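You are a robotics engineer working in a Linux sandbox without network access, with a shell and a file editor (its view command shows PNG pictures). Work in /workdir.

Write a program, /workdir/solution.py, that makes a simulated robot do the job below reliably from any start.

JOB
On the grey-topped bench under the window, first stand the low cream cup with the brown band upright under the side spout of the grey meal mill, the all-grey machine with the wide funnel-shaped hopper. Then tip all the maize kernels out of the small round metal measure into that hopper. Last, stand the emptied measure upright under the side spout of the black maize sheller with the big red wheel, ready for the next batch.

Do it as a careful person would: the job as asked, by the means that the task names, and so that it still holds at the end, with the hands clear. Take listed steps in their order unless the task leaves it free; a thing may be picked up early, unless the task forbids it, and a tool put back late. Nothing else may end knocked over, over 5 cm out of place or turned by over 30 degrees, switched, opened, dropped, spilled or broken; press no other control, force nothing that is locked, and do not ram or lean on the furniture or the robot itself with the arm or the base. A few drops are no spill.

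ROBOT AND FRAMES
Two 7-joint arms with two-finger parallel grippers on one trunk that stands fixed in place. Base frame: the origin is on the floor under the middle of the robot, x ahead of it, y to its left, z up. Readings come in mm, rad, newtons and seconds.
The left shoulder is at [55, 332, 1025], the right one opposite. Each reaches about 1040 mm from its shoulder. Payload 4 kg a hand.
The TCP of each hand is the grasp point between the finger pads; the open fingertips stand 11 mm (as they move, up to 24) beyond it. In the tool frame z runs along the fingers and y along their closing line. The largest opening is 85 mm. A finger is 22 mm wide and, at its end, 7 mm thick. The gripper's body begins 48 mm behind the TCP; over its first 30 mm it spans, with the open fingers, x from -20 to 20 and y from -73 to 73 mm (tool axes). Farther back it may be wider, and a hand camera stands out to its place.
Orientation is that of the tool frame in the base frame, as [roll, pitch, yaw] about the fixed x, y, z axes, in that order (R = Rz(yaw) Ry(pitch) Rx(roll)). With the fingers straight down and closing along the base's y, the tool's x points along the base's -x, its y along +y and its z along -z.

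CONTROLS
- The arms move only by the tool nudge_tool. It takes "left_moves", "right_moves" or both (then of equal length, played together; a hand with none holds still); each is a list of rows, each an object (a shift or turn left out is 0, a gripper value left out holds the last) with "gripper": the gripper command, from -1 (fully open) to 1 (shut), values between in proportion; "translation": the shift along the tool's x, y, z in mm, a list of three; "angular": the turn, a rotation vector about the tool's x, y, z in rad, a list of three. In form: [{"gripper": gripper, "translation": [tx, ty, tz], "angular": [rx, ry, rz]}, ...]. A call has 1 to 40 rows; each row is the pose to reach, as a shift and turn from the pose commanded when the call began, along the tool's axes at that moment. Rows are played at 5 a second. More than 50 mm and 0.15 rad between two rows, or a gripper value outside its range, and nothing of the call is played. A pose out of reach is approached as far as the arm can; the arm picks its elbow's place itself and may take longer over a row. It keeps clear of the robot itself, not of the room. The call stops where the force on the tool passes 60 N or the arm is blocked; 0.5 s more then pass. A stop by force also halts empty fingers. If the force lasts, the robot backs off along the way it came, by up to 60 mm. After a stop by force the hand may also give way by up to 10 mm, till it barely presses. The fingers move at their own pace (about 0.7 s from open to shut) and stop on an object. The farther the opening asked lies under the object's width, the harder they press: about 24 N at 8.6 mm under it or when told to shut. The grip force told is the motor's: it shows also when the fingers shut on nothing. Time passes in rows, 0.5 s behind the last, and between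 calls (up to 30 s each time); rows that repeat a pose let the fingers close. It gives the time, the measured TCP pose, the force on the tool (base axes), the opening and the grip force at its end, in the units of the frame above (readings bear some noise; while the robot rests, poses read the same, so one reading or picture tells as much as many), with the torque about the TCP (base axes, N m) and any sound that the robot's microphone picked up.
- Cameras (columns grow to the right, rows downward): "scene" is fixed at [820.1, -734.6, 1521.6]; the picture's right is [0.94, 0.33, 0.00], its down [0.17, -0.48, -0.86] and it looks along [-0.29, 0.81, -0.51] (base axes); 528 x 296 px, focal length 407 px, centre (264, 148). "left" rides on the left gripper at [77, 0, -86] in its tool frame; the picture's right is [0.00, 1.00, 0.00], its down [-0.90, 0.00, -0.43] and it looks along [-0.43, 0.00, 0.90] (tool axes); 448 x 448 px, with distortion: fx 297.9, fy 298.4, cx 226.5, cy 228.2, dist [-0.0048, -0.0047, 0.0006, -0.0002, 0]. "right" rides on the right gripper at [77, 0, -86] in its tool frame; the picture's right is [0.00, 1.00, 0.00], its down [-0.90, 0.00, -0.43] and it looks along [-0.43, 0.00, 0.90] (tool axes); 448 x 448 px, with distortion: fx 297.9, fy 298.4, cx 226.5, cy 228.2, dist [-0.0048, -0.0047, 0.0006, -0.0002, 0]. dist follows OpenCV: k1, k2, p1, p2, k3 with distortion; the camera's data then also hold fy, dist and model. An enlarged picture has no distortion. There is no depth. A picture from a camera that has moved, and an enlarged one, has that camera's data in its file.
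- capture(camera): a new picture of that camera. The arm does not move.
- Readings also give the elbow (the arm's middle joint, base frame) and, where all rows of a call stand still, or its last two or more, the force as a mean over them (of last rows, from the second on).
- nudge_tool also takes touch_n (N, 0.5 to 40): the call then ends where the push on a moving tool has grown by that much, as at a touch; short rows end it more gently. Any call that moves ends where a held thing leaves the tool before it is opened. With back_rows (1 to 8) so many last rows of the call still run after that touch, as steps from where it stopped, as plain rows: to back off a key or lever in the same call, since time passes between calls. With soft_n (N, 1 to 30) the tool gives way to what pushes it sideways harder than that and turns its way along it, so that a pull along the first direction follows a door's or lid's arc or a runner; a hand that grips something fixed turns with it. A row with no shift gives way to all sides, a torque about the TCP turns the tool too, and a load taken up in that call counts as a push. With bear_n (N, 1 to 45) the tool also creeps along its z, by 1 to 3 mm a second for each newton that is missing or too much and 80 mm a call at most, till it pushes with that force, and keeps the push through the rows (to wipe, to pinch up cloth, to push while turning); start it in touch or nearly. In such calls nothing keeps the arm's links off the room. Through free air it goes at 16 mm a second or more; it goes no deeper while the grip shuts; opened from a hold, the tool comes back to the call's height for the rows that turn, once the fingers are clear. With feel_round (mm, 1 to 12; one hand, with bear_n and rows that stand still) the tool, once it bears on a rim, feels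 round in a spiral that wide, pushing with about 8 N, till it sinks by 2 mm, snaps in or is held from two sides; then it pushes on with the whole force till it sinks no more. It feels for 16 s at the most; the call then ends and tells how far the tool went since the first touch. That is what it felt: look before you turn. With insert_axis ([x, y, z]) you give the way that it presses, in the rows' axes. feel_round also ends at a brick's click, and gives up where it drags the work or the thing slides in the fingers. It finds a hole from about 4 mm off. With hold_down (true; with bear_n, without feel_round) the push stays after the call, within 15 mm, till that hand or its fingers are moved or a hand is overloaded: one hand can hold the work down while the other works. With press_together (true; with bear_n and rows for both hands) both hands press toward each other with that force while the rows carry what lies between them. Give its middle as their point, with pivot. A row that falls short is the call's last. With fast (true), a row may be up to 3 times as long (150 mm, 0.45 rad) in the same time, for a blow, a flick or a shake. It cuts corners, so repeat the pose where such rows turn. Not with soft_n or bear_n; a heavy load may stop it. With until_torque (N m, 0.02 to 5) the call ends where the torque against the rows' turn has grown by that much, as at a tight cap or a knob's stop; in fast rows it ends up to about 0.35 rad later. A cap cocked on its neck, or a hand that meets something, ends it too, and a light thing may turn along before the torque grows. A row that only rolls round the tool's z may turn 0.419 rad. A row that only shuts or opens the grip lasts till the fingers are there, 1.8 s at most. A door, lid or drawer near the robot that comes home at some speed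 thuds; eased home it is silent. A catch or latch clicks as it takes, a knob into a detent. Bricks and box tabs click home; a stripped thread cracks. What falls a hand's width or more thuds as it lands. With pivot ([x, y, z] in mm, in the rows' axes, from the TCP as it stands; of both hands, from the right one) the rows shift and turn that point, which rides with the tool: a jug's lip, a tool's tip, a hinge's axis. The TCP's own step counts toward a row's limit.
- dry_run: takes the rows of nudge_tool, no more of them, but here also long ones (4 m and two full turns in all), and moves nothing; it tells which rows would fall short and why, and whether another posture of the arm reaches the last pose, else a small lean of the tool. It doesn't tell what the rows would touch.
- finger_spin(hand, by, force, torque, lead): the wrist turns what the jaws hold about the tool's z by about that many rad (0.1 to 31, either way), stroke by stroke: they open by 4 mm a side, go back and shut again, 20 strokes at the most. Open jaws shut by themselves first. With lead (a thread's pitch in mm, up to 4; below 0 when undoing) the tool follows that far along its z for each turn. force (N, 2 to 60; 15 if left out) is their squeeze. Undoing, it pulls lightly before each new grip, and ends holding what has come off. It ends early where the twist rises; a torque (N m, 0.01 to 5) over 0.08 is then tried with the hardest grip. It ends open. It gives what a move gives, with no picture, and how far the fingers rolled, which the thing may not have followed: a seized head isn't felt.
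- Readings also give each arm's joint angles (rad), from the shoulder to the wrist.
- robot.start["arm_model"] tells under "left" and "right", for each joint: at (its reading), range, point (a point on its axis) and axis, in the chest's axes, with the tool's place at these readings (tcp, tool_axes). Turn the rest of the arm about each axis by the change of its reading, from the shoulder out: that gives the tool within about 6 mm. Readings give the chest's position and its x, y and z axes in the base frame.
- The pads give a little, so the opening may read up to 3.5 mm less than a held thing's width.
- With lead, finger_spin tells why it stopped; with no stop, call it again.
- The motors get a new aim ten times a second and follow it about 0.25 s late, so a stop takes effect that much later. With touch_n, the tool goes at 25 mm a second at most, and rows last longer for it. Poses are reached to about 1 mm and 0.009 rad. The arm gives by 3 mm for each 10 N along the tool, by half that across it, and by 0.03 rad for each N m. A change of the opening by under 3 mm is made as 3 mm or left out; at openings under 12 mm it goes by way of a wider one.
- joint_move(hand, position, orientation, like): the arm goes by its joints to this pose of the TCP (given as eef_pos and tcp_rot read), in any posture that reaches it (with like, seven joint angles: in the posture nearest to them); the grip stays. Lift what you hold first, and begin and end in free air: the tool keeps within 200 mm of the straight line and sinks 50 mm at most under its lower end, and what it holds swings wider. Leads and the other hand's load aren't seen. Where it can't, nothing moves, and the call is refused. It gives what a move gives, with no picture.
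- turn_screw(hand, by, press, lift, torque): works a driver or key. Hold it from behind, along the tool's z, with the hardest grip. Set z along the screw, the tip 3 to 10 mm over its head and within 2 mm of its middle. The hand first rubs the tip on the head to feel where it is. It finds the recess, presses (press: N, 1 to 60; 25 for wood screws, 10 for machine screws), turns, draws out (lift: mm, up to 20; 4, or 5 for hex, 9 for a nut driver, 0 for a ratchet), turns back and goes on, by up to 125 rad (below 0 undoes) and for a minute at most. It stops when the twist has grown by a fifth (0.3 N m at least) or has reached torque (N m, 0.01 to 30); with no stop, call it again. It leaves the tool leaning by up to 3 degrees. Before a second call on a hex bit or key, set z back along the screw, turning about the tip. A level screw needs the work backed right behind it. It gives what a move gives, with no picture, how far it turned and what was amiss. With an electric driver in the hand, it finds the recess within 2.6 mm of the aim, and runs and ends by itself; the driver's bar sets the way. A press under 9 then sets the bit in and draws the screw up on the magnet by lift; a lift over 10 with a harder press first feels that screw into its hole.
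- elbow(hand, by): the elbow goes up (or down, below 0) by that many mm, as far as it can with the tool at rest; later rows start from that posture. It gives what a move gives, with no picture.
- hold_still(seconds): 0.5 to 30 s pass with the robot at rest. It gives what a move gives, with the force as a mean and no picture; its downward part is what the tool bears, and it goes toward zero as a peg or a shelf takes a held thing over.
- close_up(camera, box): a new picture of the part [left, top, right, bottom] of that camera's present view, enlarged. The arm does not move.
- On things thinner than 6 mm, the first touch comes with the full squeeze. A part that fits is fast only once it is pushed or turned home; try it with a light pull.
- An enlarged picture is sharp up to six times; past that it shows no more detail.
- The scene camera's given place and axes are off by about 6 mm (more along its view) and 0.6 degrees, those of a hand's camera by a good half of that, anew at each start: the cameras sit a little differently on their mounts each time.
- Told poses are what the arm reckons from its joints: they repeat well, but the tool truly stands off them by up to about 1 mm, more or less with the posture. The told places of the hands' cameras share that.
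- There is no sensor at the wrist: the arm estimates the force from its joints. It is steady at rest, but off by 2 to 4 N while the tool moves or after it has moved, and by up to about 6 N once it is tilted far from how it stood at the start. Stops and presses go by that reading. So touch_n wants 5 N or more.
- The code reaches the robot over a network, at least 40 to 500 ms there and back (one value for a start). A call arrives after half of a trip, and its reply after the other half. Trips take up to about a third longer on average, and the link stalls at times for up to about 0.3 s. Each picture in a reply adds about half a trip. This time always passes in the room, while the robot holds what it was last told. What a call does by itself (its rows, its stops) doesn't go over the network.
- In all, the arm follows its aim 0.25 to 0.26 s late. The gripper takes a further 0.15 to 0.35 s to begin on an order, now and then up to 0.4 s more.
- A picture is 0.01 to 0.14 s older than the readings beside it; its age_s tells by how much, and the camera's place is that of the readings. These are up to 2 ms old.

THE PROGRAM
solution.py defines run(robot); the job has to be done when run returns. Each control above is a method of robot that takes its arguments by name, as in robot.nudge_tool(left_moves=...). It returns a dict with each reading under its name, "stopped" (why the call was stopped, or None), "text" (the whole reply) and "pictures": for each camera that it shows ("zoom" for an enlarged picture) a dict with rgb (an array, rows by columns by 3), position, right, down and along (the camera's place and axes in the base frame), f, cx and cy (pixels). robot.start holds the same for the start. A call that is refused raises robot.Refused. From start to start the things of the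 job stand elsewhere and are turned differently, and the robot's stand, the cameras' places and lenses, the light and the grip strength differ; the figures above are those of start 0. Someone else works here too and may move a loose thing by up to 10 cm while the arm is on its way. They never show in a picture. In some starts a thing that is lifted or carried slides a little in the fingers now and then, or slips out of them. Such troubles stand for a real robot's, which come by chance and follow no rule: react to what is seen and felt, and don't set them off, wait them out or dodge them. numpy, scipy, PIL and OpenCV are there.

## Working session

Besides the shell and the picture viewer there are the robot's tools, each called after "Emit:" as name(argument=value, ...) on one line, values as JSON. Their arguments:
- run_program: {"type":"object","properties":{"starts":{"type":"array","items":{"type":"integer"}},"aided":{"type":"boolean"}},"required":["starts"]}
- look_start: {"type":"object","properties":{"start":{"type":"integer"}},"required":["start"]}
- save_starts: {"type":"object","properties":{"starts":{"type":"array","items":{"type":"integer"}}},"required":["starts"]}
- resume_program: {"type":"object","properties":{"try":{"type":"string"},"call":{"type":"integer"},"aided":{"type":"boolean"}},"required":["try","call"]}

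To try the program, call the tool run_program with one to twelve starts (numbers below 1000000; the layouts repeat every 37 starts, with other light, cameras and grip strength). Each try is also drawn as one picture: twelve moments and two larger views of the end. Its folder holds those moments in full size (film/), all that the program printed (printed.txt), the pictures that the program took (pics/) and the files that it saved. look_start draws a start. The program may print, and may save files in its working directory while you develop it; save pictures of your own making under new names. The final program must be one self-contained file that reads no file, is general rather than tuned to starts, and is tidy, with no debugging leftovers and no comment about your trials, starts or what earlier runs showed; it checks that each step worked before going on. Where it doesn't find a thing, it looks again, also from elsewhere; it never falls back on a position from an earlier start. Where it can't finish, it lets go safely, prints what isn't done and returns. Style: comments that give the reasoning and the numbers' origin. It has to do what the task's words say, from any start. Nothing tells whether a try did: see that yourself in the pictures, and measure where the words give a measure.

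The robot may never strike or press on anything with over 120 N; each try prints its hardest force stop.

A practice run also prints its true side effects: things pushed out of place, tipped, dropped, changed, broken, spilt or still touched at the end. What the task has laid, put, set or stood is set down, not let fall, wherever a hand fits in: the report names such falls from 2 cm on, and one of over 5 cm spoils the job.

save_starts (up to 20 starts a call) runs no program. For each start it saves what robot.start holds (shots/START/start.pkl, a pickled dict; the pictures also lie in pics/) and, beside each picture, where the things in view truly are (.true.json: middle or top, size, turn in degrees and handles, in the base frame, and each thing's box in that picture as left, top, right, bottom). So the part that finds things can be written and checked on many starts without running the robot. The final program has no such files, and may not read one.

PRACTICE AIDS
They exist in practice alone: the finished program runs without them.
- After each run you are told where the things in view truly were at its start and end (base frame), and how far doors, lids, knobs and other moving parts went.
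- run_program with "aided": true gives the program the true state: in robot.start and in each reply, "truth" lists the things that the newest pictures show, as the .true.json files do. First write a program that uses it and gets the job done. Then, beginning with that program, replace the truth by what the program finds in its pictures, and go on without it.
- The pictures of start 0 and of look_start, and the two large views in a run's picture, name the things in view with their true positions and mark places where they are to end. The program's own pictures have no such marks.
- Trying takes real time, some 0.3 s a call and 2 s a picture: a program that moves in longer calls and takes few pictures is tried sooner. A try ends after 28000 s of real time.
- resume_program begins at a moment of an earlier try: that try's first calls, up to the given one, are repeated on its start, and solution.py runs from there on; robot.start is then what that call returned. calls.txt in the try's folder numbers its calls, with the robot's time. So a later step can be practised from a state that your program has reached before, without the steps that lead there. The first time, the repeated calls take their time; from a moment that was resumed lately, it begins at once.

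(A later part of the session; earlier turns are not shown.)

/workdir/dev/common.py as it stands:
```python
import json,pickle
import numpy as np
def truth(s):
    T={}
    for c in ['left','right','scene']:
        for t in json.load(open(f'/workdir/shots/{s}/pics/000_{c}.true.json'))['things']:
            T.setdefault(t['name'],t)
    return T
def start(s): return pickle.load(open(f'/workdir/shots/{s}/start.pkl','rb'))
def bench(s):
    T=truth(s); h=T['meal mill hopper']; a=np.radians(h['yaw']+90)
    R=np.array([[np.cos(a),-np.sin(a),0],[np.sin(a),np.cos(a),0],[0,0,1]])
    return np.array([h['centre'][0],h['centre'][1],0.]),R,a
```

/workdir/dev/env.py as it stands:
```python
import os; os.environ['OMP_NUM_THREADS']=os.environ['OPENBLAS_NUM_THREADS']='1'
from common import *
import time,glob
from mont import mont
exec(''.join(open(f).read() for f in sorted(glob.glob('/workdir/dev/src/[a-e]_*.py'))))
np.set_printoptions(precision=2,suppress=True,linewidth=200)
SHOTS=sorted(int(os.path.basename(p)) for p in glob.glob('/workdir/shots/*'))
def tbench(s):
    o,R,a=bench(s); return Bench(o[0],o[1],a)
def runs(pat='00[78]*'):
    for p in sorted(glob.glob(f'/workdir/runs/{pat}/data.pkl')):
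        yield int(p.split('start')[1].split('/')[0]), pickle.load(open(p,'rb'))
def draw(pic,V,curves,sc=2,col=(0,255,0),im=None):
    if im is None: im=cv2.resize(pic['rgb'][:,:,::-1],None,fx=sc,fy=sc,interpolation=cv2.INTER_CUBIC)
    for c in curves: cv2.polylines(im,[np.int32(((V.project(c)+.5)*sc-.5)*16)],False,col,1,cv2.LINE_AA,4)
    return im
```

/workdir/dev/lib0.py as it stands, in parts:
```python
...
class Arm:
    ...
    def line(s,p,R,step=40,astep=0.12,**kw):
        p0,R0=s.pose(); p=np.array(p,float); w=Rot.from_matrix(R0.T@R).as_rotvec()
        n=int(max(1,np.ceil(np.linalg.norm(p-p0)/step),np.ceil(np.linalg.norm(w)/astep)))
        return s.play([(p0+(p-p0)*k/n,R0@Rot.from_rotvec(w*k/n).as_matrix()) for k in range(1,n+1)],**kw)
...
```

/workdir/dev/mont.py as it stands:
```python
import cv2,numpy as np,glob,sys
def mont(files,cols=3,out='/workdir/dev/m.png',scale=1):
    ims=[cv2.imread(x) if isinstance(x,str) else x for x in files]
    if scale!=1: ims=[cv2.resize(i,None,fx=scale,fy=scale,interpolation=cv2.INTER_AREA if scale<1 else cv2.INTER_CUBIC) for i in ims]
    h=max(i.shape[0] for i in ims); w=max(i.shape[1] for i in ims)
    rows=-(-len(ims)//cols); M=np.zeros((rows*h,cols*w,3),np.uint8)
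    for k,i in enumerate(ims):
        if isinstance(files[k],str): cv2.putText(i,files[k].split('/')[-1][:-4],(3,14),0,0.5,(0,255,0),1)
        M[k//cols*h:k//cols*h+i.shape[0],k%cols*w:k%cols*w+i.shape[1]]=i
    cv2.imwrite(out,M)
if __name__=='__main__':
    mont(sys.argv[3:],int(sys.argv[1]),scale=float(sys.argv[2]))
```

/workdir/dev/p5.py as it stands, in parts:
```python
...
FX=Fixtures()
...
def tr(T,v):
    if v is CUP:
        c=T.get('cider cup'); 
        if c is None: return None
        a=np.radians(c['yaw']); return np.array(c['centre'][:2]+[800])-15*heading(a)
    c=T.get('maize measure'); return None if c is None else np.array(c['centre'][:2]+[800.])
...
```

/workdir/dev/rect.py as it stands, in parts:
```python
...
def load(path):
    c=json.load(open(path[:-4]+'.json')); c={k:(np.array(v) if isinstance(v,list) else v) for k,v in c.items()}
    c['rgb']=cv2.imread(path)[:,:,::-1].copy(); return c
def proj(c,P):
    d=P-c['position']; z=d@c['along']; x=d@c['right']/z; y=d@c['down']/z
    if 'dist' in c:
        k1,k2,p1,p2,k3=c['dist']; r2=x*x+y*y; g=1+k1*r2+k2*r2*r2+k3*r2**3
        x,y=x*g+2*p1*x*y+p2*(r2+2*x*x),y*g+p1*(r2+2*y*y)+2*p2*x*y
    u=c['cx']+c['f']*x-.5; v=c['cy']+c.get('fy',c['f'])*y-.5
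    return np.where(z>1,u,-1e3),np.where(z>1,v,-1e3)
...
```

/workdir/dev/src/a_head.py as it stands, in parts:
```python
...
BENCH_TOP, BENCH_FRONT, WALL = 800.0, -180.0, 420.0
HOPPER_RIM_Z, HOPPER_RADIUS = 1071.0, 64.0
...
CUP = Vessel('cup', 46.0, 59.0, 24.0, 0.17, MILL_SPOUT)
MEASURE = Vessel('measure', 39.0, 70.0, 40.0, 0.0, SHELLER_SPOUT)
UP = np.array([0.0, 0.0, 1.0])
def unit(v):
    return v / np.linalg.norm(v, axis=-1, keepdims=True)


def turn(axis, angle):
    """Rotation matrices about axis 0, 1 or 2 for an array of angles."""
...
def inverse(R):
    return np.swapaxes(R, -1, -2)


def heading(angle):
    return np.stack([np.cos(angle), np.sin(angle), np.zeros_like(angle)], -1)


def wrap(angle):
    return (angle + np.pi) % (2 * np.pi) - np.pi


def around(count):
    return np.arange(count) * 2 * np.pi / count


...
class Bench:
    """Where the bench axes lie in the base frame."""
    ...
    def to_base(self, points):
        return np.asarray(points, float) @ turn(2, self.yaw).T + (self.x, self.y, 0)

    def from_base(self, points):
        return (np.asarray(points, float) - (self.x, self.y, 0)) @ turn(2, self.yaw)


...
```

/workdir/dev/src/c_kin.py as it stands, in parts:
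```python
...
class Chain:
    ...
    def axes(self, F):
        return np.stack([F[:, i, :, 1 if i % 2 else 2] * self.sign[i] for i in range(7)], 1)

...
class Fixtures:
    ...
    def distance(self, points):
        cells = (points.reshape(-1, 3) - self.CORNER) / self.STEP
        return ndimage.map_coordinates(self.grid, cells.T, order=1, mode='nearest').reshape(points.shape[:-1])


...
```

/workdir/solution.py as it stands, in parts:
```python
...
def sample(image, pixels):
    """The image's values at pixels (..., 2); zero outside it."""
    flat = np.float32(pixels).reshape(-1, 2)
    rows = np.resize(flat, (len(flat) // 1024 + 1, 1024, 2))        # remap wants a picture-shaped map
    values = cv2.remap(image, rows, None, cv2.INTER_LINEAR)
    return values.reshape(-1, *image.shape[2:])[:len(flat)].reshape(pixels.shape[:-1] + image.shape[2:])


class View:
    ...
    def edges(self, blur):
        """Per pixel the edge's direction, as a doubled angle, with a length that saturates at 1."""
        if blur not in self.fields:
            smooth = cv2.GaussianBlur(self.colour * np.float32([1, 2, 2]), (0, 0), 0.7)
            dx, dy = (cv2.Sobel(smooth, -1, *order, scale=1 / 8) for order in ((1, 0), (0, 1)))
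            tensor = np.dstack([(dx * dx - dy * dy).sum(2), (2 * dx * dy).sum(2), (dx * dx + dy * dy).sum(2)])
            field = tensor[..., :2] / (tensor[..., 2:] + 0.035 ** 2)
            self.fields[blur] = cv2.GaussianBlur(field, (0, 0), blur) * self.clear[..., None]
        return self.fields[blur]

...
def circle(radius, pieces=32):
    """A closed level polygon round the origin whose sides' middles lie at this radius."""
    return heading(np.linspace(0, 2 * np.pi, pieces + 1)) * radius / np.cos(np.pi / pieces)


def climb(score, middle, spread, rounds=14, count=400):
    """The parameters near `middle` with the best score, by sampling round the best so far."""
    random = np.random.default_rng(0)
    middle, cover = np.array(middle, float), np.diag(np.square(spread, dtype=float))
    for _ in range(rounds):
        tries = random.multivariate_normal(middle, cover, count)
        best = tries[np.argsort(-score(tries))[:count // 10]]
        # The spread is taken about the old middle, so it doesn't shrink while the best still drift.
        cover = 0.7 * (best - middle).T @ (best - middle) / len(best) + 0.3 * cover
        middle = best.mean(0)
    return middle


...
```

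View /workdir/dev/m.png

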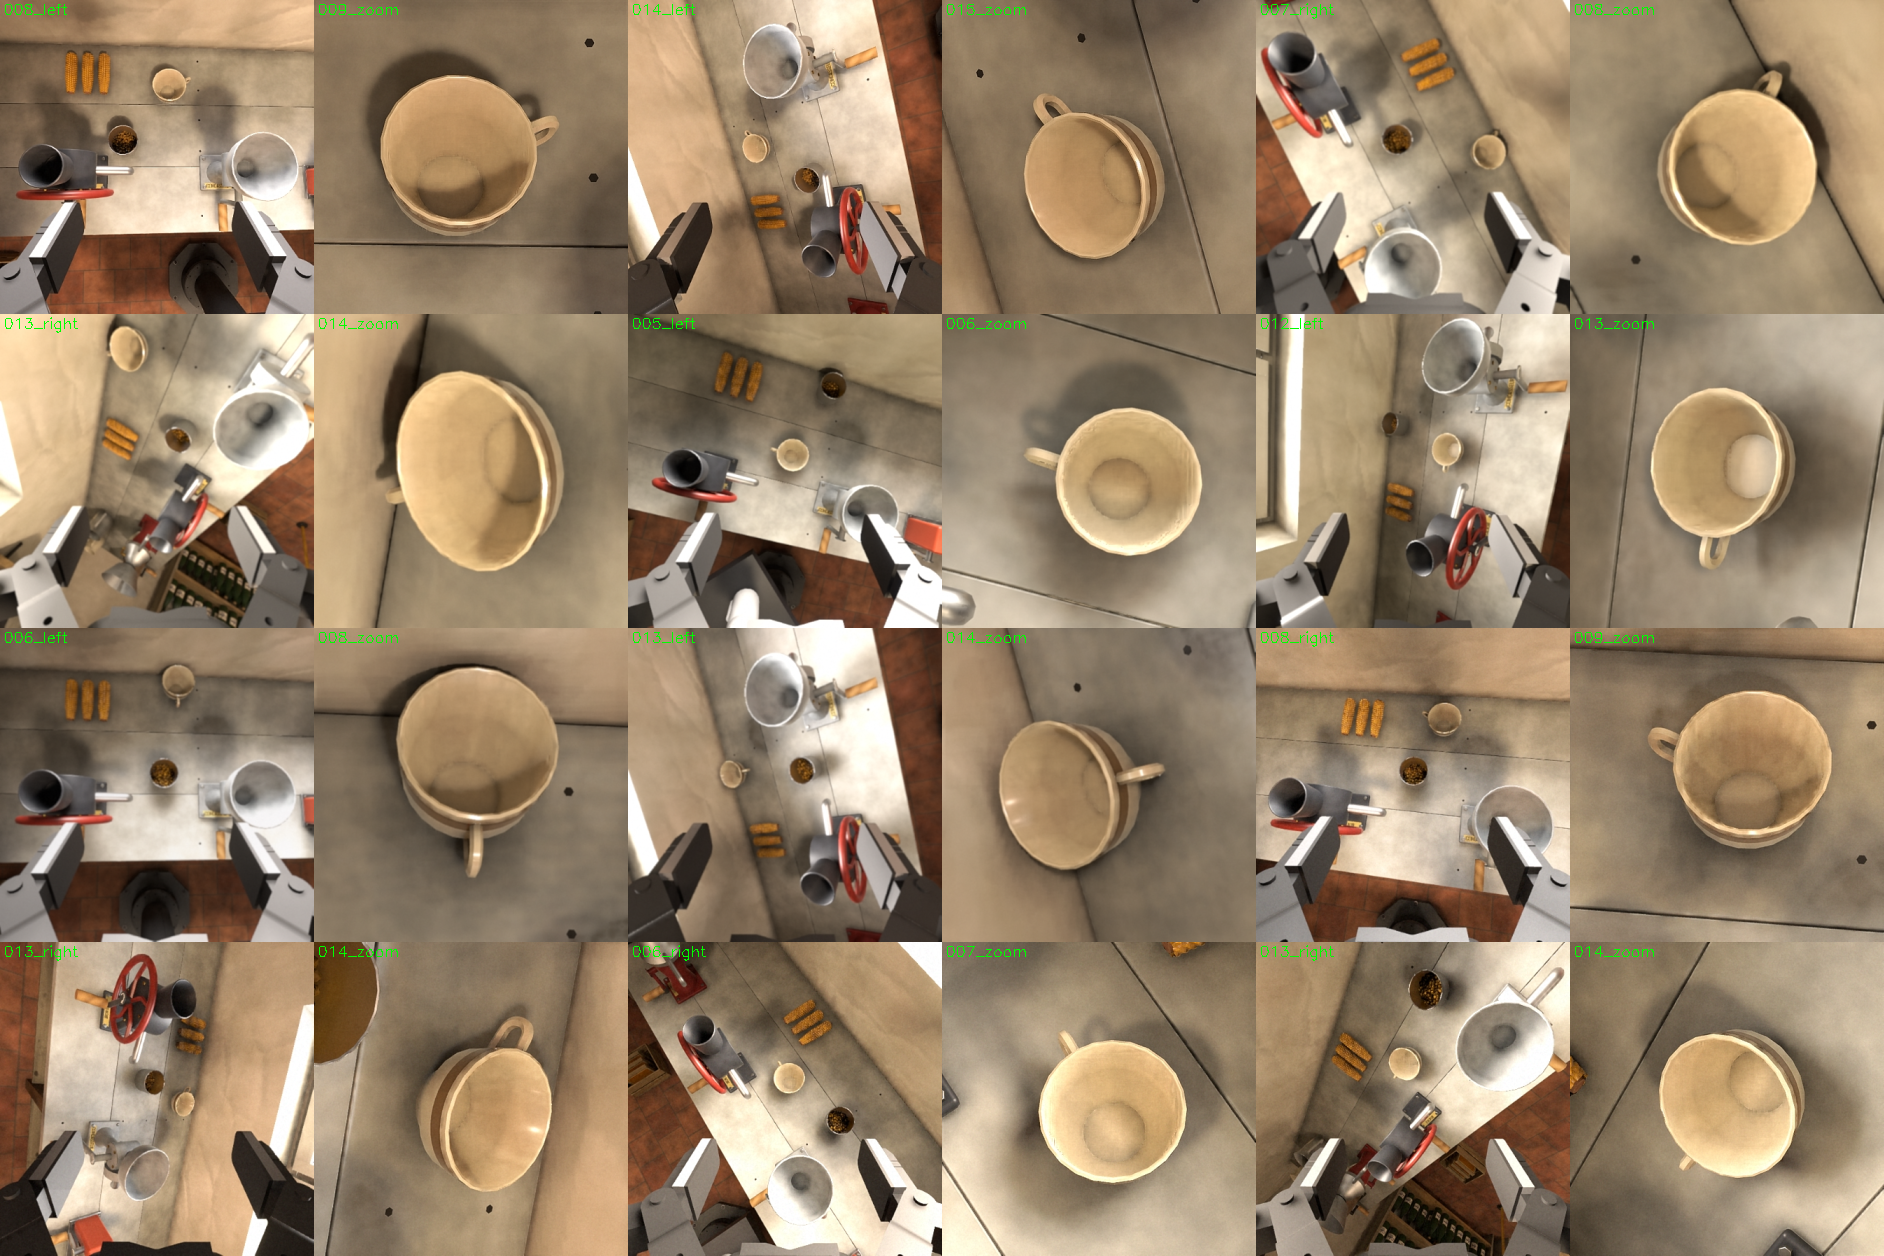

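```bash
cd /workdir/dev; cat > src/b_see.py <<'E'


# ------------------------------------------------------------------------------------------------
# Seeing. There is no depth, but the heights of all rims are known, so a rim is found by laying its
# circle over the picture and asking how well the picture's edges run along it.
# ------------------------------------------------------------------------------------------------
def sample(image, pixels):
    """The image's values at pixels (..., 2); zero outside it."""
    flat = np.float32(pixels).reshape(-1, 2)
    rows = np.resize(flat, (len(flat) // 1024 + 1, 1024, 2))        # remap wants a picture-shaped map
    values = cv2.remap(image, rows, None, cv2.INTER_LINEAR)
    return values.reshape(-1, *image.shape[2:])[:len(flat)].reshape(pixels.shape[:-1] + image.shape[2:])


class View:
    """A picture and its camera; `error` is the camera's true shift and twist, in its own axes."""

    def __init__(self, picture, error=np.zeros(6)):
        told = np.array([picture[name] for name in ('right', 'down', 'along')]).T
        self.eye = picture['position'] + told @ error[:3]
        self.axes = told @ Rotation.from_rotvec(error[3:]).as_matrix()
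        self.focal = np.array([picture['f'], picture.get('fy', picture['f'])])
        self.centre = np.array([picture['cx'], picture['cy']]) - 0.5
        self.dist = picture.get('dist', np.zeros(5))
        # Brightness, red over green, green over blue. In logarithms, shade leaves a surface's hue and
        # its edges' contrast alone; the offset calms the grain in the dark.
        r, g, b = np.log(np.float32(picture['rgb']) + 12).transpose(2, 0, 1)
        self.colour = np.dstack([(r + g + b) / 3, r - g, g - b])
        self.clear = np.ones(r.shape, np.float32)
        self.fields = {}

    def project(self, points):
        local = np.float32(points - self.eye) @ np.float32(self.axes)
        depth = np.maximum(local[..., 2], 1)
        x, y = local[..., 0] / depth, local[..., 1] / depth
        k1, k2, p1, p2, k3 = np.float32(self.dist)
        rr = np.minimum(x * x + y * y, 2)
        gain = 1 + rr * (k1 + rr * (k2 + rr * k3))
        x, y = x * gain + 2 * p1 * x * y + p2 * (rr + 2 * x * x), y * gain + p1 * (rr + 2 * y * y) + 2 * p2 * x * y
        pixels = np.stack([x, y], -1) * np.float32(self.focal) + np.float32(self.centre)
        return np.where(local[..., 2:] > 1, np.clip(pixels, -9999, 9999), -9999)

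    def at(self, image, points):
        return sample(image, self.project(points))

    def pixels_per_mm(self, point):
        return self.focal[0] / max((point - self.eye) @ self.axes[:, 2], 50)

    def hide_fingers(self, opening):
        """Leaves out what the hand's own fingers cover: their outline as read off its pictures."""
        finger = np.array([(-0.04, 0.07), (0.09, 0.07), (0.16, 0.29), (0.42, 0.31), (0.8, 0.6), (0.8, 1), (-0.04, 1)])
        for side in (1, -1):
            outline = (finger + opening / np.array([238, 1400])) * (side, 1)
            cv2.fillPoly(self.clear, [np.int32(outline * self.focal + self.centre)], 0)

    def hide_machines(self, bench, fixtures):
        """Leaves out whatever of the machines stands higher than the vessels' rims."""
        height, width = self.clear.shape
        rows, columns = np.mgrid[0:height:4, 0:width:4] + 1.5
        rays = np.dstack([(np.dstack([columns, rows]) - self.centre) / self.focal, np.ones_like(rows)]) @ self.axes.T
        reach = (np.arange(880, 1150, 8) - self.eye[2]) / np.minimum(rays[..., 2:], -1e-3)
        points = bench.from_base(self.eye + rays[:, :, None] * reach[..., None])
        free = (fixtures.distance(points) > 0) | (reach < 0) | (points[..., 0] > WALL - 10)
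        self.clear *= cv2.resize(np.float32(free.all(-1)), (width, height))

    def edges(self, blur):
        """Per pixel the edge's direction, as a doubled angle, with a length that saturates at 1."""
        if blur not in self.fields:
            smooth = cv2.GaussianBlur(self.colour * np.float32([1, 2, 2]), (0, 0), 0.7)
            dx, dy = (cv2.Sobel(smooth, -1, *order, scale=1 / 8) for order in ((1, 0), (0, 1)))
            tensor = np.dstack([(dx * dx - dy * dy).sum(2), (2 * dx * dy).sum(2), (dx * dx + dy * dy).sum(2)])
            # A slope of 3.5 % per pixel counts half: more than the grain, less than the faintest rim.
            field = tensor[..., :2] / (tensor[..., 2:] + 0.035 ** 2)
            self.fields[blur] = cv2.GaussianBlur(field * self.clear[..., None], (0, 0), blur)
        return self.fields[blur]

    def along(self, curve, blur):
        """How well edges run along curves (..., points, 3): 1 if all the way, about 0 in clutter."""
        pixels = self.project(curve)
        tx, ty = np.moveaxis(unit(np.diff(pixels, axis=-2) + 1e-6), -1, 0)
        field = sample(self.edges(blur), (pixels[..., 1:, :] + pixels[..., :-1, :]) / 2)
        return (field[..., 0] * (ty * ty - tx * tx) - field[..., 1] * 2 * tx * ty).mean(-1)


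def circle(radius, pieces=32):
    """A closed level polygon round the origin whose sides' middles lie at this radius."""
    return heading(np.linspace(0, 2 * np.pi, pieces + 1)) * radius / np.cos(np.pi / pieces)


def grid(xs, ys, z):
    return np.stack(np.broadcast_arrays(xs[:, None], ys, z), -1)


def peaks(places, score, count):
    """The places (rows, columns, 3) at the score's highest local maxima."""
    top = score == ndimage.maximum_filter(score, 9)
    return places[top][np.argsort(-score[top])[:count]]


def climb(score, middle, spread, rounds=12, count=400):
    """The parameters near `middle` with the best score, by sampling round the best so far."""
    random = np.random.default_rng(0)
    middle, cover = np.array(middle, float), np.diag(np.square(spread, dtype=float))
    for _ in range(rounds):
        tries = random.multivariate_normal(middle, cover, count)
        best = tries[np.argsort(-score(tries))[:count // 10]]
        # The spread is taken about the old middle, so it doesn't shrink while the best still drift.
        cover = 0.7 * (best - middle).T @ (best - middle) / len(best) + 0.3 * cover
        middle = best.mean(0)
    return middle


def lengthwise(u):
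    return np.linspace((u, -300, BENCH_TOP), (u, 620, BENCH_TOP), 33)


# Edges that tell where the bench lies, in bench axes, and how much each counts.
HOPPER_RIM = circle(HOPPER_RADIUS - 1) + UP * HOPPER_RIM_Z
INLET_RIM = circle(35) + (0, 390, 1092)
LANDMARKS = np.array([HOPPER_RIM, INLET_RIM] + [lengthwise(u) for u in (BENCH_FRONT, 20, 220)])
LANDMARK_WEIGHTS = np.array([2, 0.8, 0.7, 0.5, 0.5])        # the last two are the seams between the planks
RED_WHEEL = circle(95)[:, [2, 0, 1]] + (-52, 390, 965)
RED_CASE = grid(np.array([-50, -20, 10]), np.array([-300]), 920.0)[:, 0]     # the sausage filler's


def laid(points, poses):
    """Points in bench axes, in the base frame for each of the bench's poses (x, y, yaw)."""
    flat = points.reshape(-1, 3) @ inverse(turn(2, poses[:, 2])) + (poses[:, :3] * (1, 1, 0))[:, None]
    return flat.reshape(-1, *points.shape)


def rough_bench(view):
    """The bench's place from one far view, and how sure that is.

    Every circle that might be the hopper's rim is tried with every turn of the bench about it.
    """
    steps = np.arange(-1200, 1200, 6.0)
    places = grid(steps, steps, HOPPER_RIM_Z)
    rims = peaks(places, view.along(places[:, :, None] + circle(HOPPER_RADIUS - 1, 20), 0.8), 12)
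    poses = np.array([(x, y, yaw) for x, y, _ in rims for yaw in around(360)])
    # Paint has red over green 0.35 or more above its green over blue, the floor's tiles 0.15 at most.
    paint = cv2.dilate(np.clip((view.colour[..., 1] - view.colour[..., 2] - 0.15) / 0.2, 0, 1), np.ones((3, 3)))
    reddish = np.clip((view.colour[..., 1] - 0.15) / 0.15, 0, 1)
    score = view.along(laid(LANDMARKS, poses), 1.5) @ LANDMARK_WEIGHTS
    for image, points, weight in ((paint, RED_WHEEL, 1), (paint, RED_CASE, 0.5),
                                  (reddish, lengthwise(BENCH_FRONT - 80), 0.5),
                                  (reddish, lengthwise(BENCH_FRONT + 40), -0.5)):
        score += weight * view.at(image, laid(points, poses)).mean(-1)
    return Bench(*poses[score.argmax()]), score.max()


def fine_bench(views, bench):
    """The bench's place and the hand camera's error, from views with the hand turned differently.

    The camera's error turns with the hand and the bench doesn't, which tells the two apart.
    Also returns how well the hopper's rim and the sheller's inlet then fit.
    """
    usual = np.array([3, 3, 5, 0.005, 0.005, 0.005])        # the camera's error, as stated for the robot

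    def fits(tries, blur):
        points, total = laid(LANDMARKS, tries), 0
        for view in views:
            shift, twist = (tries[:, None, None, k:k + 3] @ view.axes.T for k in (3, 6))
            total += view.along(points - shift - np.cross(twist, points - view.eye), blur) / len(views)
        return total

    best = np.r_[bench.x, bench.y, bench.yaw, np.zeros(6)]
    for blur, spread in ((4, np.r_[18, 18, 0.02, usual]), (2, np.r_[4, 4, 0.007, usual / 2]),
                         (0.8, np.r_[2, 2, 0.004, usual / 3])):
        best = climb(lambda t: fits(t, blur) @ LANDMARK_WEIGHTS - 0.01 * np.square(t[:, 3:] / usual).sum(1),
                     best, spread)
    return Bench(*best[:3]), best[3:], fits(best[None], 0.8)[0, :2].min()


def rim_fit(view, rims, blur):
    """How well rims (..., points, 3) fit, judged by their visible part if that is half or more."""
    return view.along(rims, blur) / np.maximum(view.at(view.clear, rims).mean(-1), 0.5)


def tint(view, rim):
    """How the colour inside a rim differs from that of the bench round it."""
    middle = rim.mean(0)
    colours = []
    for scales in ((0.85, 0.6, 0.35), (1.5, 1.8)):
        points = np.concatenate([middle + (rim - middle) * scale for scale in scales])
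        points = points[view.at(view.clear, points) > 0.9]
        colours.append(np.median(view.at(view.colour, points), 0) if len(points) > 8 else np.full(3, np.nan))
    return colours[0] - colours[1]


def looks_like(vessel, brighter, redder, yellower):
    """The cup is cream inside and about as bright as the bench; the measure is a dark well."""
    if vessel is CUP:
        return brighter > -0.6 and 0.04 < yellower < 0.35 and redder < 0.2
    return brighter < -0.15 and (brighter < -0.6 or not 0.06 < yellower < 0.2)


def find_vessel(view, vessel, places):
    """Where among the places (a grid on the bench) the vessel stands, with its rim's fit; or None."""
    rim = circle(vessel.radius) + UP * vessel.height
    # The blur spans the grid's step, and then the rim's thickness.
    scale = view.pixels_per_mm(places.mean((0, 1)))
    coarse, fine = np.clip([1.6 * scale, 0.9 * scale], 0.7, 4)
    found = []
    for place in peaks(places, rim_fit(view, places[:, :, None] + rim[::2] * (0.986, 0.986, 1), coarse), 5):
        shift = climb(lambda t: rim_fit(view, place + rim + (t * (1, 1, 0))[:, None], fine), (0, 0, 0), (2, 2, 0), 4, 100)
        foot = place + shift
        if looks_like(vessel, *tint(view, foot + rim)):
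            found.append((float(rim_fit(view, foot + rim, fine)), foot))
    return max(found, key=lambda pair: pair[0], default=(0, None))
E
cat > p9.py <<'E'
from env import *
from rect import load
from p5 import tr,FX
for s in (0,3,13,20,23,27):
    F=sorted(f for f in glob.glob(f'../runs/011_start{s}/pics/*.png') if '/000_' not in f); P=[load(f) for f in F]; B=tbench(s); T=truth(s)
    t=time.time(); b,sc=rough_bench(View(start(s)['pictures']['scene'])); V=[View(p) for p in P[::2]]
    for v in V: v.hide_fingers(85)
    b2,err,fit=fine_bench(V,b)
    print(s,'rough',round(sc,2),np.array([b.x-B.x,b.y-B.y]).round(),'fine',np.array([b2.x-B.x,b2.y-B.y,np.degrees(wrap(b2.yaw-B.yaw))]),'err',err[:3].round(1),np.degrees(err[3:]),round(fit,2),round(time.time()-t,1))
    for k,p in enumerate(P):
        v=View(p,err); v.hide_fingers(85); v.hide_machines(b2,FX); o=''
        for ves in (CUP,MEASURE)[:2-k%2]:
            t=time.time(); G=b2.to_base(grid(np.arange(-150,390,4.),np.arange(-250,620,4.),800.))
            if k%2: G=tr(T,CUP)+grid(np.arange(-20,20,3.),np.arange(-20,20,3.),0.)
            sc,f=find_vessel(v,ves,G); yaw=np.radians(T['cider cup' if ves is CUP else 'maize measure']['yaw'])
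            o+=f" {ves.name} {sc:.2f} {None if f is None else (turn(2,-yaw)@(f-tr(T,ves)))[:2].round(1)} {None if f is None else tint(v,f+circle(ves.radius)+UP*ves.height)} {time.time()-t:.1f}"
        print('   ',o)
E
python3 p9.py
```

```text
0 rough 3.16 [-2.  0.] fine [ 1.72 -1.23  0.34] err [ 0.5 -4.6  2.7] [0.03 0.01 0.06] 0.75 1.2
     cup 0.81 [1.9 1.5] [0.12 0.08 0.12] 0.1 measure 0.93 [-2.2 -1.8] [-1.11  0.27  0.38] 0.1
     cup 0.47 [0.  2.9] [0.17 0.09 0.14] 0.0
     cup 0.77 [ 0.7 -1.4] [0.17 0.08 0.12] 0.1 measure 0.90 [-3.  -0.2] [-0.75  0.24  0.36] 0.1
     cup 0.46 [-0.   1.7] [0.21 0.08 0.14] 0.0
3 rough 3.86 [10. 12.] fine [-1.17  2.45 -0.19] err [-0.9  1.5 -5.3] [ 0.04 -0.13 -0.07] 0.61 0.9
     cup 0.79 [ 5.6 -1.2] [0.15 0.08 0.12] 0.1 measure 0.88 [-0.  -1.2] [-1.01  0.3   0.62] 0.1
     cup 0.46 [5.8 2.9] [0.17 0.08 0.13] 0.0
     cup 0.72 [ 4.7 -0.9] [0.17 0.07 0.12] 0.1 measure 0.85 [0.  0.2] [-0.83  0.23  0.34] 0.1
     cup 0.43 [ 1.9 -4.9] [0.17 0.08 0.13] 0.0
13 rough 3.45 [9. 9.] fine [-1.85  0.04 -0.5 ] err [-0.4 -6.  -3.6] [ 0.1  -0.29  0.04] 0.7 1.1
     cup 0.81 [ 4.7 -6.5] [0.09 0.07 0.15] 0.1 measure 0.86 [-0.7  1.8] [-0.81  0.22  0.39] 0.1
     cup 0.54 [ 4.6 -5.5] [0.12 0.07 0.17] 0.0
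     cup 0.78 [4.1 3.3] [0.04 0.07 0.17] 0.1 measure 0.85 [-0.6  1.2] [-0.67  0.14  0.19] 0.1
     cup 0.53 [ 3.2 -1.3] [0.05 0.07 0.18] 0.0
20 rough 3.46 [4. 6.] fine [-2.02 -0.75 -0.36] err [ 1.9 -2.2  0.5] [-0.07  0.05  0.14] 0.69 1.0
     cup 0.73 [1.5 3. ] [0.1  0.05 0.1 ] 0.1 measure 0.90 [-2.5 -0.4] [-1.    0.31  0.64] 0.1
     cup 0.42 [ 2.2 -1. ] [0.09 0.07 0.13] 0.0
     cup 0.70 [ 4.5 -0.4] [0.12 0.04 0.08] 0.1 measure 0.91 [-1.8  1.9] [-1.   0.3  0.6] 0.1
     cup 0.49 [ 5.7 -1.5] [0.1  0.05 0.1 ] 0.0
23 rough 2.98 [  8. -10.] fine [ 0.4   2.87 -0.05] err [-2.   3.3  2.3] [-0.13  0.08 -0.02] 0.64 1.1
     cup 0.74 [4.3 0.6] [0.06 0.09 0.15] 0.1 measure 0.91 [-0.1  0.5] [-1.04  0.3   0.62] 0.1
     cup 0.43 [-0.9 -1.9] [0.06 0.09 0.15] 0.0
     cup 0.71 [ 3.4 -4.3] [0.22 0.06 0.11] 0.1 measure 0.90 [-0.3  0.2] [-1.08  0.31  0.64] 0.1
     cup 0.39 [ 6.4 -1.8] [0.22 0.07 0.1 ] 0.0
27 rough 3.26 [-2. -2.] fine [ 1.18  1.44 -0.22] err [-2.3 -1.3 -6. ] [ 0.13 -0.07  0.08] 0.72 1.0
     cup 0.74 [-3.7  0.1] [0.09 0.08 0.13] 0.1 measure 0.88 [0.6 1.2] [-1.3   0.3   0.43] 0.1
     cup 0.51 [-0.1 -2.5] [0.18 0.07 0.15] 0.0
     cup 0.72 [-1.4 -2.2] [0.26 0.07 0.13] 0.1 measure 0.86 [0.4 1.2] [-1.12  0.29  0.53] 0.1
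     cup 0.43 [ 0.8 -2.5] [0.28 0.06 0.12] 0.0
```

```bash
cd /workdir/dev; cat > p10.py <<'E'
from env import *
from rect import load
from p5 import tr,FX
usual = np.array([3, 3, 5, 0.005, 0.005, 0.005])
D=[]
for s in (0,3,13,20,23,27):
    F=sorted(f for f in glob.glob(f'../runs/011_start{s}/pics/*.png') if '/000_' not in f); P=[load(f) for f in F]; B=tbench(s); T=truth(s)
    V=[View(p) for p in P[::2]]
    for v in V: v.hide_fingers(85)
    def sc(t,blur):
        pts=B.to_base(LANDMARKS); tot=0
        for view in V:
            shift, twist = (t[:, None, None, k:k + 3] @ view.axes.T for k in (0, 3))
            tot+=view.along(pts - shift - np.cross(twist, pts - view.eye), blur)/2
        return tot@LANDMARK_WEIGHTS-.01*np.square(t/usual).sum(1)
    e=np.zeros(6)
    for blur,k in ((3,1),(1.5,.5),(.8,.3)): e=climb(lambda t:sc(t,blur),e,usual*k,25)
    b2,err,fit=fine_bench(V,B)
    tot=sum(View(p,err).along(b2.to_base(LANDMARKS),.8)/2 for p in P[::2]); tot0=sum(View(p,e).along(B.to_base(LANDMARKS),.8)/2 for p in P[::2])
    print(s,e[:3],np.degrees(e[3:]),tot0,'| free',np.array([b2.x-B.x,b2.y-B.y,np.degrees(wrap(b2.yaw-B.yaw))]),tot)
    D.append((s,B,T,P,e))
ims=[]
for s,B,T,P,e in D[:4]:
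    for p in P[:4:2]:
        v=View(p,e)
        g=np.arange(-100,100,.6)
        for c in ((0,0,1071),(0,390,1092)):
            Pp=B.to_base(np.stack(np.broadcast_arrays(g[None,:],-g[:,None],0.),-1)+c); im=v.at(p['rgb'],Pp)[:,:,::-1].copy()
            cv2.circle(im,(int(100/.6*16),)*2,int((63 if c[1]==0 else 35)/.6*16),(0,255,0),1,cv2.LINE_AA,4); ims.append(im)
mont(ims,6)
for r in np.arange(41,50,.5):
    o=[]
    for s,B,T,P,e in D:
        for p in P[1::2]:
            v=View(p,e); f=tr(T,CUP); C=circle(r)+UP*59
            o.append(v.along(f+grid(np.arange(-9,9,.3),np.arange(-9,9,.3),0.)[:,:,None]+C,.8).max())
    print(r,np.mean(o).round(2),np.array(o))
E
python3 p10.py
```

```text
0 [ 0.84 -3.73  2.33] [ 0.06 -0.07  0.31] [0.77 0.84 0.64 0.33 0.47] | free [ 1.74 -1.21  0.34] [0.79 0.83 0.65 0.33 0.47]
3 [-1.02 -1.1  -4.91] [-0.07 -0.08 -0.19] [0.6  0.7  0.47 0.17 0.36] | free [-1.15  2.43 -0.19] [0.61 0.73 0.45 0.18 0.37]
13 [-0.76 -6.09 -4.26] [ 0.06 -0.16 -0.37] [0.69 0.84 0.5  0.29 0.33] | free [-1.86  0.05 -0.51] [0.69 0.86 0.5  0.3  0.34]
20 [ 0.86 -2.96  1.05] [-0.17  0.08 -0.13] [0.69 0.82 0.64 0.23 0.3 ] | free [-2.02 -0.75 -0.36] [0.71 0.82 0.63 0.23 0.33]
23 [-1.32  3.41  1.76] [-0.21  0.14 -0.24] [0.66 0.8  0.5  0.34 0.38] | free [ 0.39  2.88 -0.06] [0.67 0.85 0.53 0.32 0.38]
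27 [-2.18 -2.72 -6.4 ] [ 0.03 -0.02 -0.2 ] [0.71 0.73 0.68 0.23 0.38] | free [ 1.17  1.47 -0.22] [0.72 0.74 0.68 0.22 0.38]
41.0 0.34 [0.34 0.38 0.33 0.32 0.36 0.39 0.35 0.3  0.31 0.32 0.39 0.33]
41.5 0.35 [0.34 0.38 0.33 0.33 0.37 0.4  0.35 0.33 0.32 0.33 0.4  0.34]
42.0 0.36 [0.34 0.39 0.35 0.34 0.38 0.41 0.33 0.34 0.33 0.34 0.41 0.34]
42.5 0.37 [0.36 0.41 0.36 0.35 0.4  0.41 0.33 0.35 0.33 0.34 0.41 0.34]
43.0 0.37 [0.37 0.43 0.35 0.35 0.42 0.4  0.34 0.34 0.35 0.35 0.43 0.36]
43.5 0.38 [0.39 0.45 0.36 0.36 0.45 0.41 0.36 0.36 0.36 0.35 0.42 0.36]
44.0 0.4 [0.42 0.44 0.37 0.36 0.45 0.43 0.36 0.39 0.37 0.35 0.43 0.38]
44.5 0.42 [0.42 0.47 0.39 0.37 0.46 0.45 0.38 0.43 0.38 0.37 0.45 0.4 ]
45.0 0.44 [0.43 0.49 0.42 0.39 0.51 0.46 0.41 0.47 0.41 0.4  0.48 0.41]
45.5 0.47 [0.46 0.48 0.45 0.43 0.57 0.48 0.43 0.5  0.44 0.41 0.51 0.43]
46.0 0.51 [0.5  0.48 0.49 0.46 0.58 0.6  0.48 0.52 0.48 0.42 0.58 0.51]
46.5 0.57 [0.58 0.54 0.55 0.51 0.63 0.67 0.56 0.55 0.53 0.46 0.66 0.63]
47.0 0.63 [0.65 0.63 0.63 0.57 0.65 0.68 0.69 0.65 0.6  0.54 0.67 0.66]
47.5 0.72 [0.72 0.7  0.72 0.72 0.7  0.74 0.78 0.73 0.66 0.62 0.76 0.76]
48.0 0.75 [0.75 0.76 0.77 0.77 0.7  0.75 0.8  0.76 0.69 0.68 0.79 0.78]
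48.5 0.75 [0.78 0.78 0.79 0.75 0.72 0.73 0.78 0.74 0.7  0.75 0.79 0.74]
49.0 0.79 [0.78 0.75 0.79 0.76 0.81 0.8  0.85 0.82 0.74 0.75 0.8  0.8 ]
49.5 0.87 [0.85 0.84 0.89 0.9  0.9  0.88 0.88 0.86 0.85 0.78 0.88 0.89]
```

View /workdir/dev/m.png

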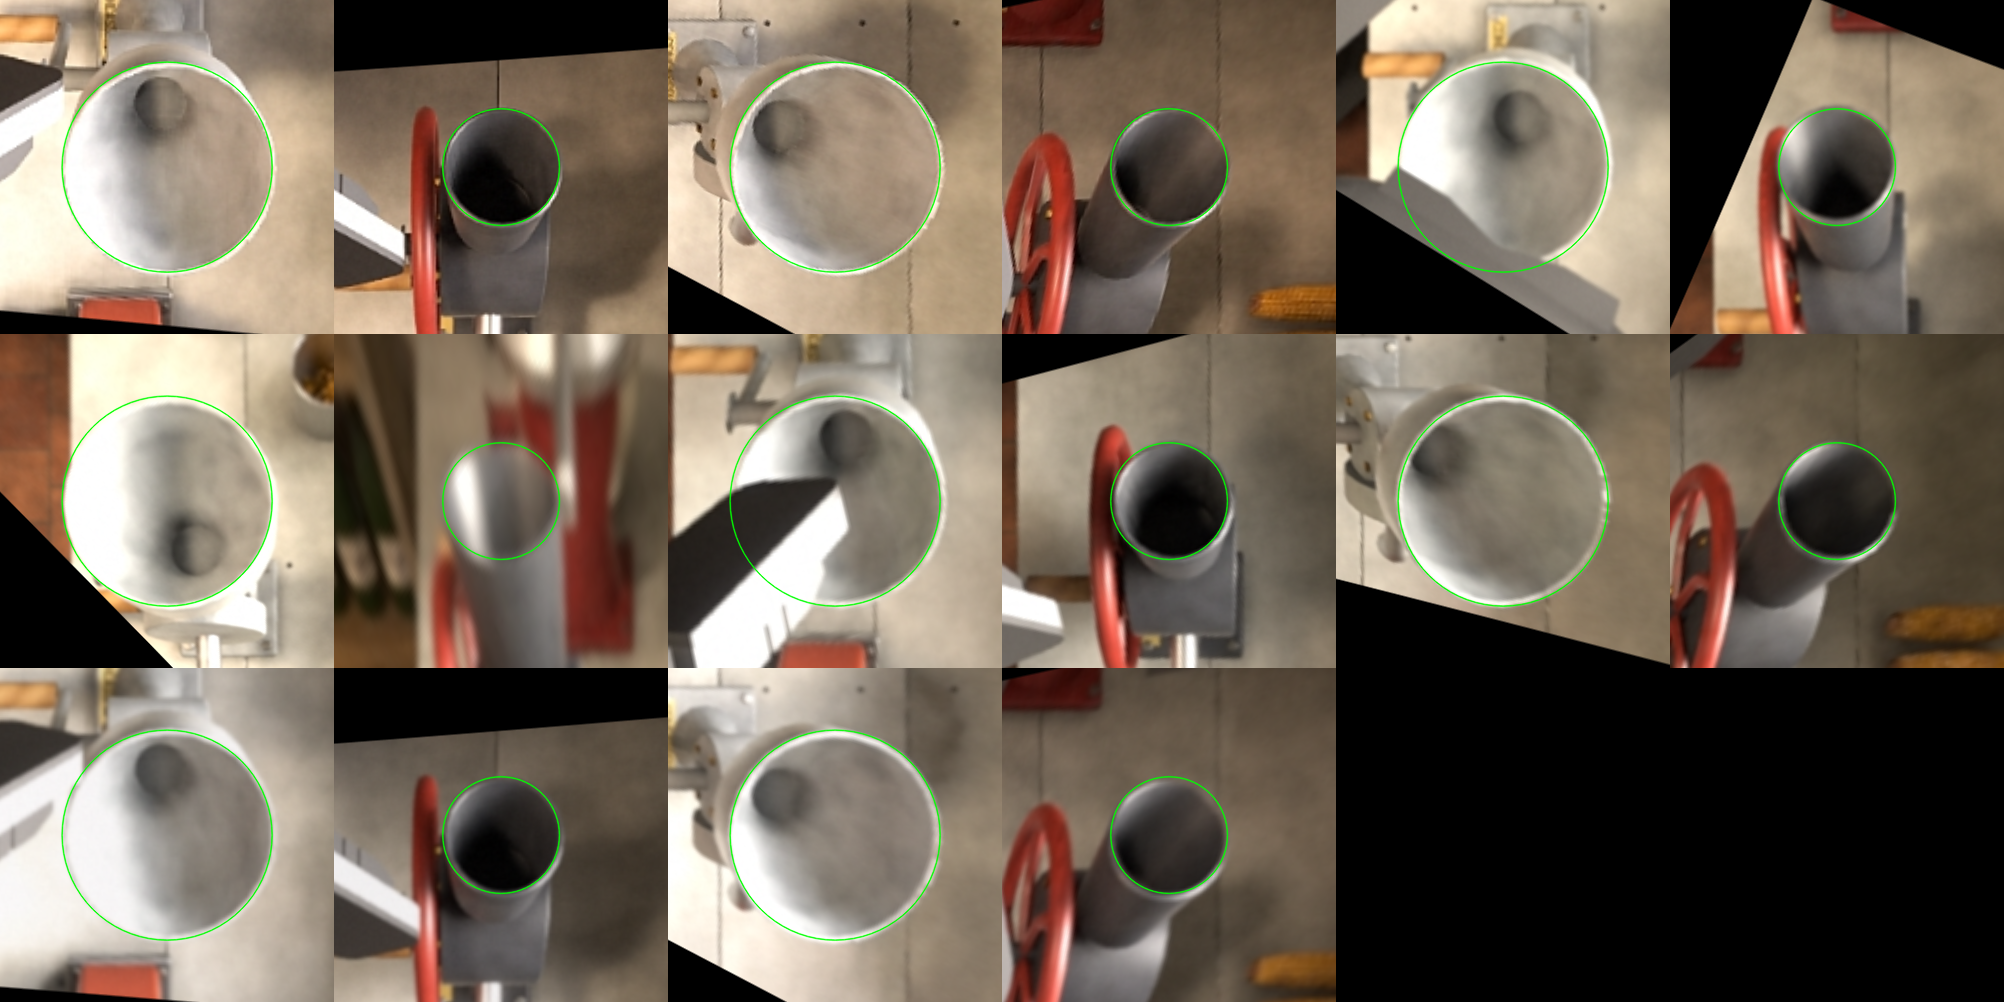

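```bash
cd /workdir/dev; cat > p11.py <<'E'
from env import *
from rect import load
from p5 import tr,FX
D=[]
for s in (0,3,13,20,23,27):
    F=sorted(f for f in glob.glob(f'../runs/011_start{s}/pics/*.png') if '/000_' not in f); P=[load(f) for f in F]; B=tbench(s); T=truth(s)
    V=[View(p) for p in P[::2]]
    for v in V: v.hide_fingers(85)
    b2,err,fit=fine_bench(V,B); D.append((s,b2,T,P,err))
g=grid(np.arange(-8,8,.3),np.arange(-8,8,.3),0.)
for name,rs,sl in (('cupzoom',np.arange(47,53,.5),1),('cup',np.arange(46,53,1),0),('measure',np.arange(37,44,1),0),('hopper',np.arange(61,68,1),0),('inlet',np.arange(33,39,1),0)):
  for r in rs:
    o=[];E=[]
    for s,B,T,P,e in D:
        for p in P[sl::2]:
            v=View(p,e); c={'cup':tr(T,CUP)+UP*59,'mea':tr(T,MEASURE)+UP*70,'hop':B.to_base((0,0,1071)),'inl':B.to_base((0,390,1092))}[name[:3]]
            S=v.along(c+g[:,:,None]+circle(r),.8); o.append(S.max()); yaw=np.radians(T['cider cup' if name[0]=='c' else 'maize measure']['yaw']); E.append(turn(2,-yaw)@g.reshape(-1,3)[S.argmax()])
    print(name,r,np.mean(o).round(2),np.mean(E,0)[:2],np.std(E,0)[:2])
ims=[]
for s,B,T,P,e in D:
    for p in P[1::2]:
        v=View(p,e); c=tr(T,CUP)+UP*59; S=v.along(c+g[:,:,None]+circle(50),.8); f=tr(T,CUP)+g.reshape(-1,3)[S.argmax()]; a=np.radians(T['cider cup']['yaw'])
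        if abs(unit((v.eye-f))@heading(a+np.pi/2))>.28:
            Pp=f+np.stack(np.broadcast_arrays(np.arange(20,100,.2)[None,:],0.,np.arange(80,0,-.2)[:,None]),-1)@turn(2,a).T
            im=v.at(p['rgb'],Pp)[:,:,::-1].copy()
            for k in range(0,400,50): cv2.line(im,(k,0),(k,400),(0,255,0),1); cv2.line(im,(0,k),(400,k),(0,255,0),1)
            ims.append(im)
mont(ims,4)
E
python3 p11.py
```

```text
cupzoom 47.0 0.63 [ 3.03 -0.19] [1.25 1.79]
cupzoom 47.5 0.72 [ 3.11 -0.26] [1.28 2.03]
cupzoom 48.0 0.75 [ 3.46 -0.19] [1.14 1.72]
cupzoom 48.5 0.76 [2.85 0.12] [1.2 2. ]
cupzoom 49.0 0.79 [ 3.05 -0.02] [1.8  1.49]
cupzoom 49.5 0.87 [2.79 0.13] [1.53 1.34]
cupzoom 50.0 0.84 [2.88 0.05] [1.5  1.27]
cupzoom 50.5 0.73 [ 2.78 -0.13] [1.67 1.43]
cupzoom 51.0 0.62 [ 2.37 -0.05] [2.27 1.44]
cupzoom 51.5 0.56 [ 2.21 -0.41] [2.37 1.67]
cupzoom 52.0 0.52 [1.11 0.29] [2.68 2.  ]
cupzoom 52.5 0.49 [1.07 0.1 ] [3.04 2.39]
cup 46 0.74 [ 2.55 -0.65] [2.69 2.65]
cup 47 0.78 [2.78 0.27] [1.53 2.15]
cup 48 0.8 [ 2.6  -0.03] [1.8  1.98]
cup 49 0.8 [2.84 0.2 ] [2.28 1.47]
cup 50 0.81 [2.19 0.21] [2.1  1.44]
cup 51 0.8 [2.29 0.13] [2.17 1.41]
cup 52 0.76 [2.   0.21] [2.24 1.46]
measure 37 0.84 [-0.56  0.52] [1.22 1.12]
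measure 38 0.87 [-0.72  0.39] [1.18 1.  ]
measure 39 0.87 [-0.81  0.29] [1.12 1.12]
measure 40 0.84 [-0.96  0.04] [1.09 1.32]
measure 41 0.79 [-1.25  0.35] [1.48 1.95]
measure 42 0.72 [-1.16  0.46] [1.59 1.94]
measure 43 0.63 [-1.05  0.26] [1.63 2.17]
hopper 61 0.71 [-0.32  0.46] [1.38 1.22]
hopper 62 0.72 [-0.55  0.35] [1.02 0.63]
hopper 63 0.7 [-0.16 -0.64] [0.44 1.94]
hopper 64 0.66 [-0.43 -0.18] [1.05 1.31]
hopper 65 0.58 [-0.09 -0.22] [1.51 1.78]
hopper 66 0.49 [1.84 0.72] [2.88 2.97]
hopper 67 0.45 [1.52 3.14] [4.38 3.25]
inlet 33 0.79 [ 0.67 -0.31] [0.77 1.01]
inlet 34 0.84 [ 0.61 -0.16] [0.79 0.86]
inlet 35 0.82 [ 0.67 -0.19] [0.84 0.88]
inlet 36 0.77 [-0.03 -0.26] [1.3  1.33]
inlet 37 0.7 [-0.3 -0.1] [1.67 1.36]
inlet 38 0.59 [-0.44  0.25] [2.84 1.74]
```

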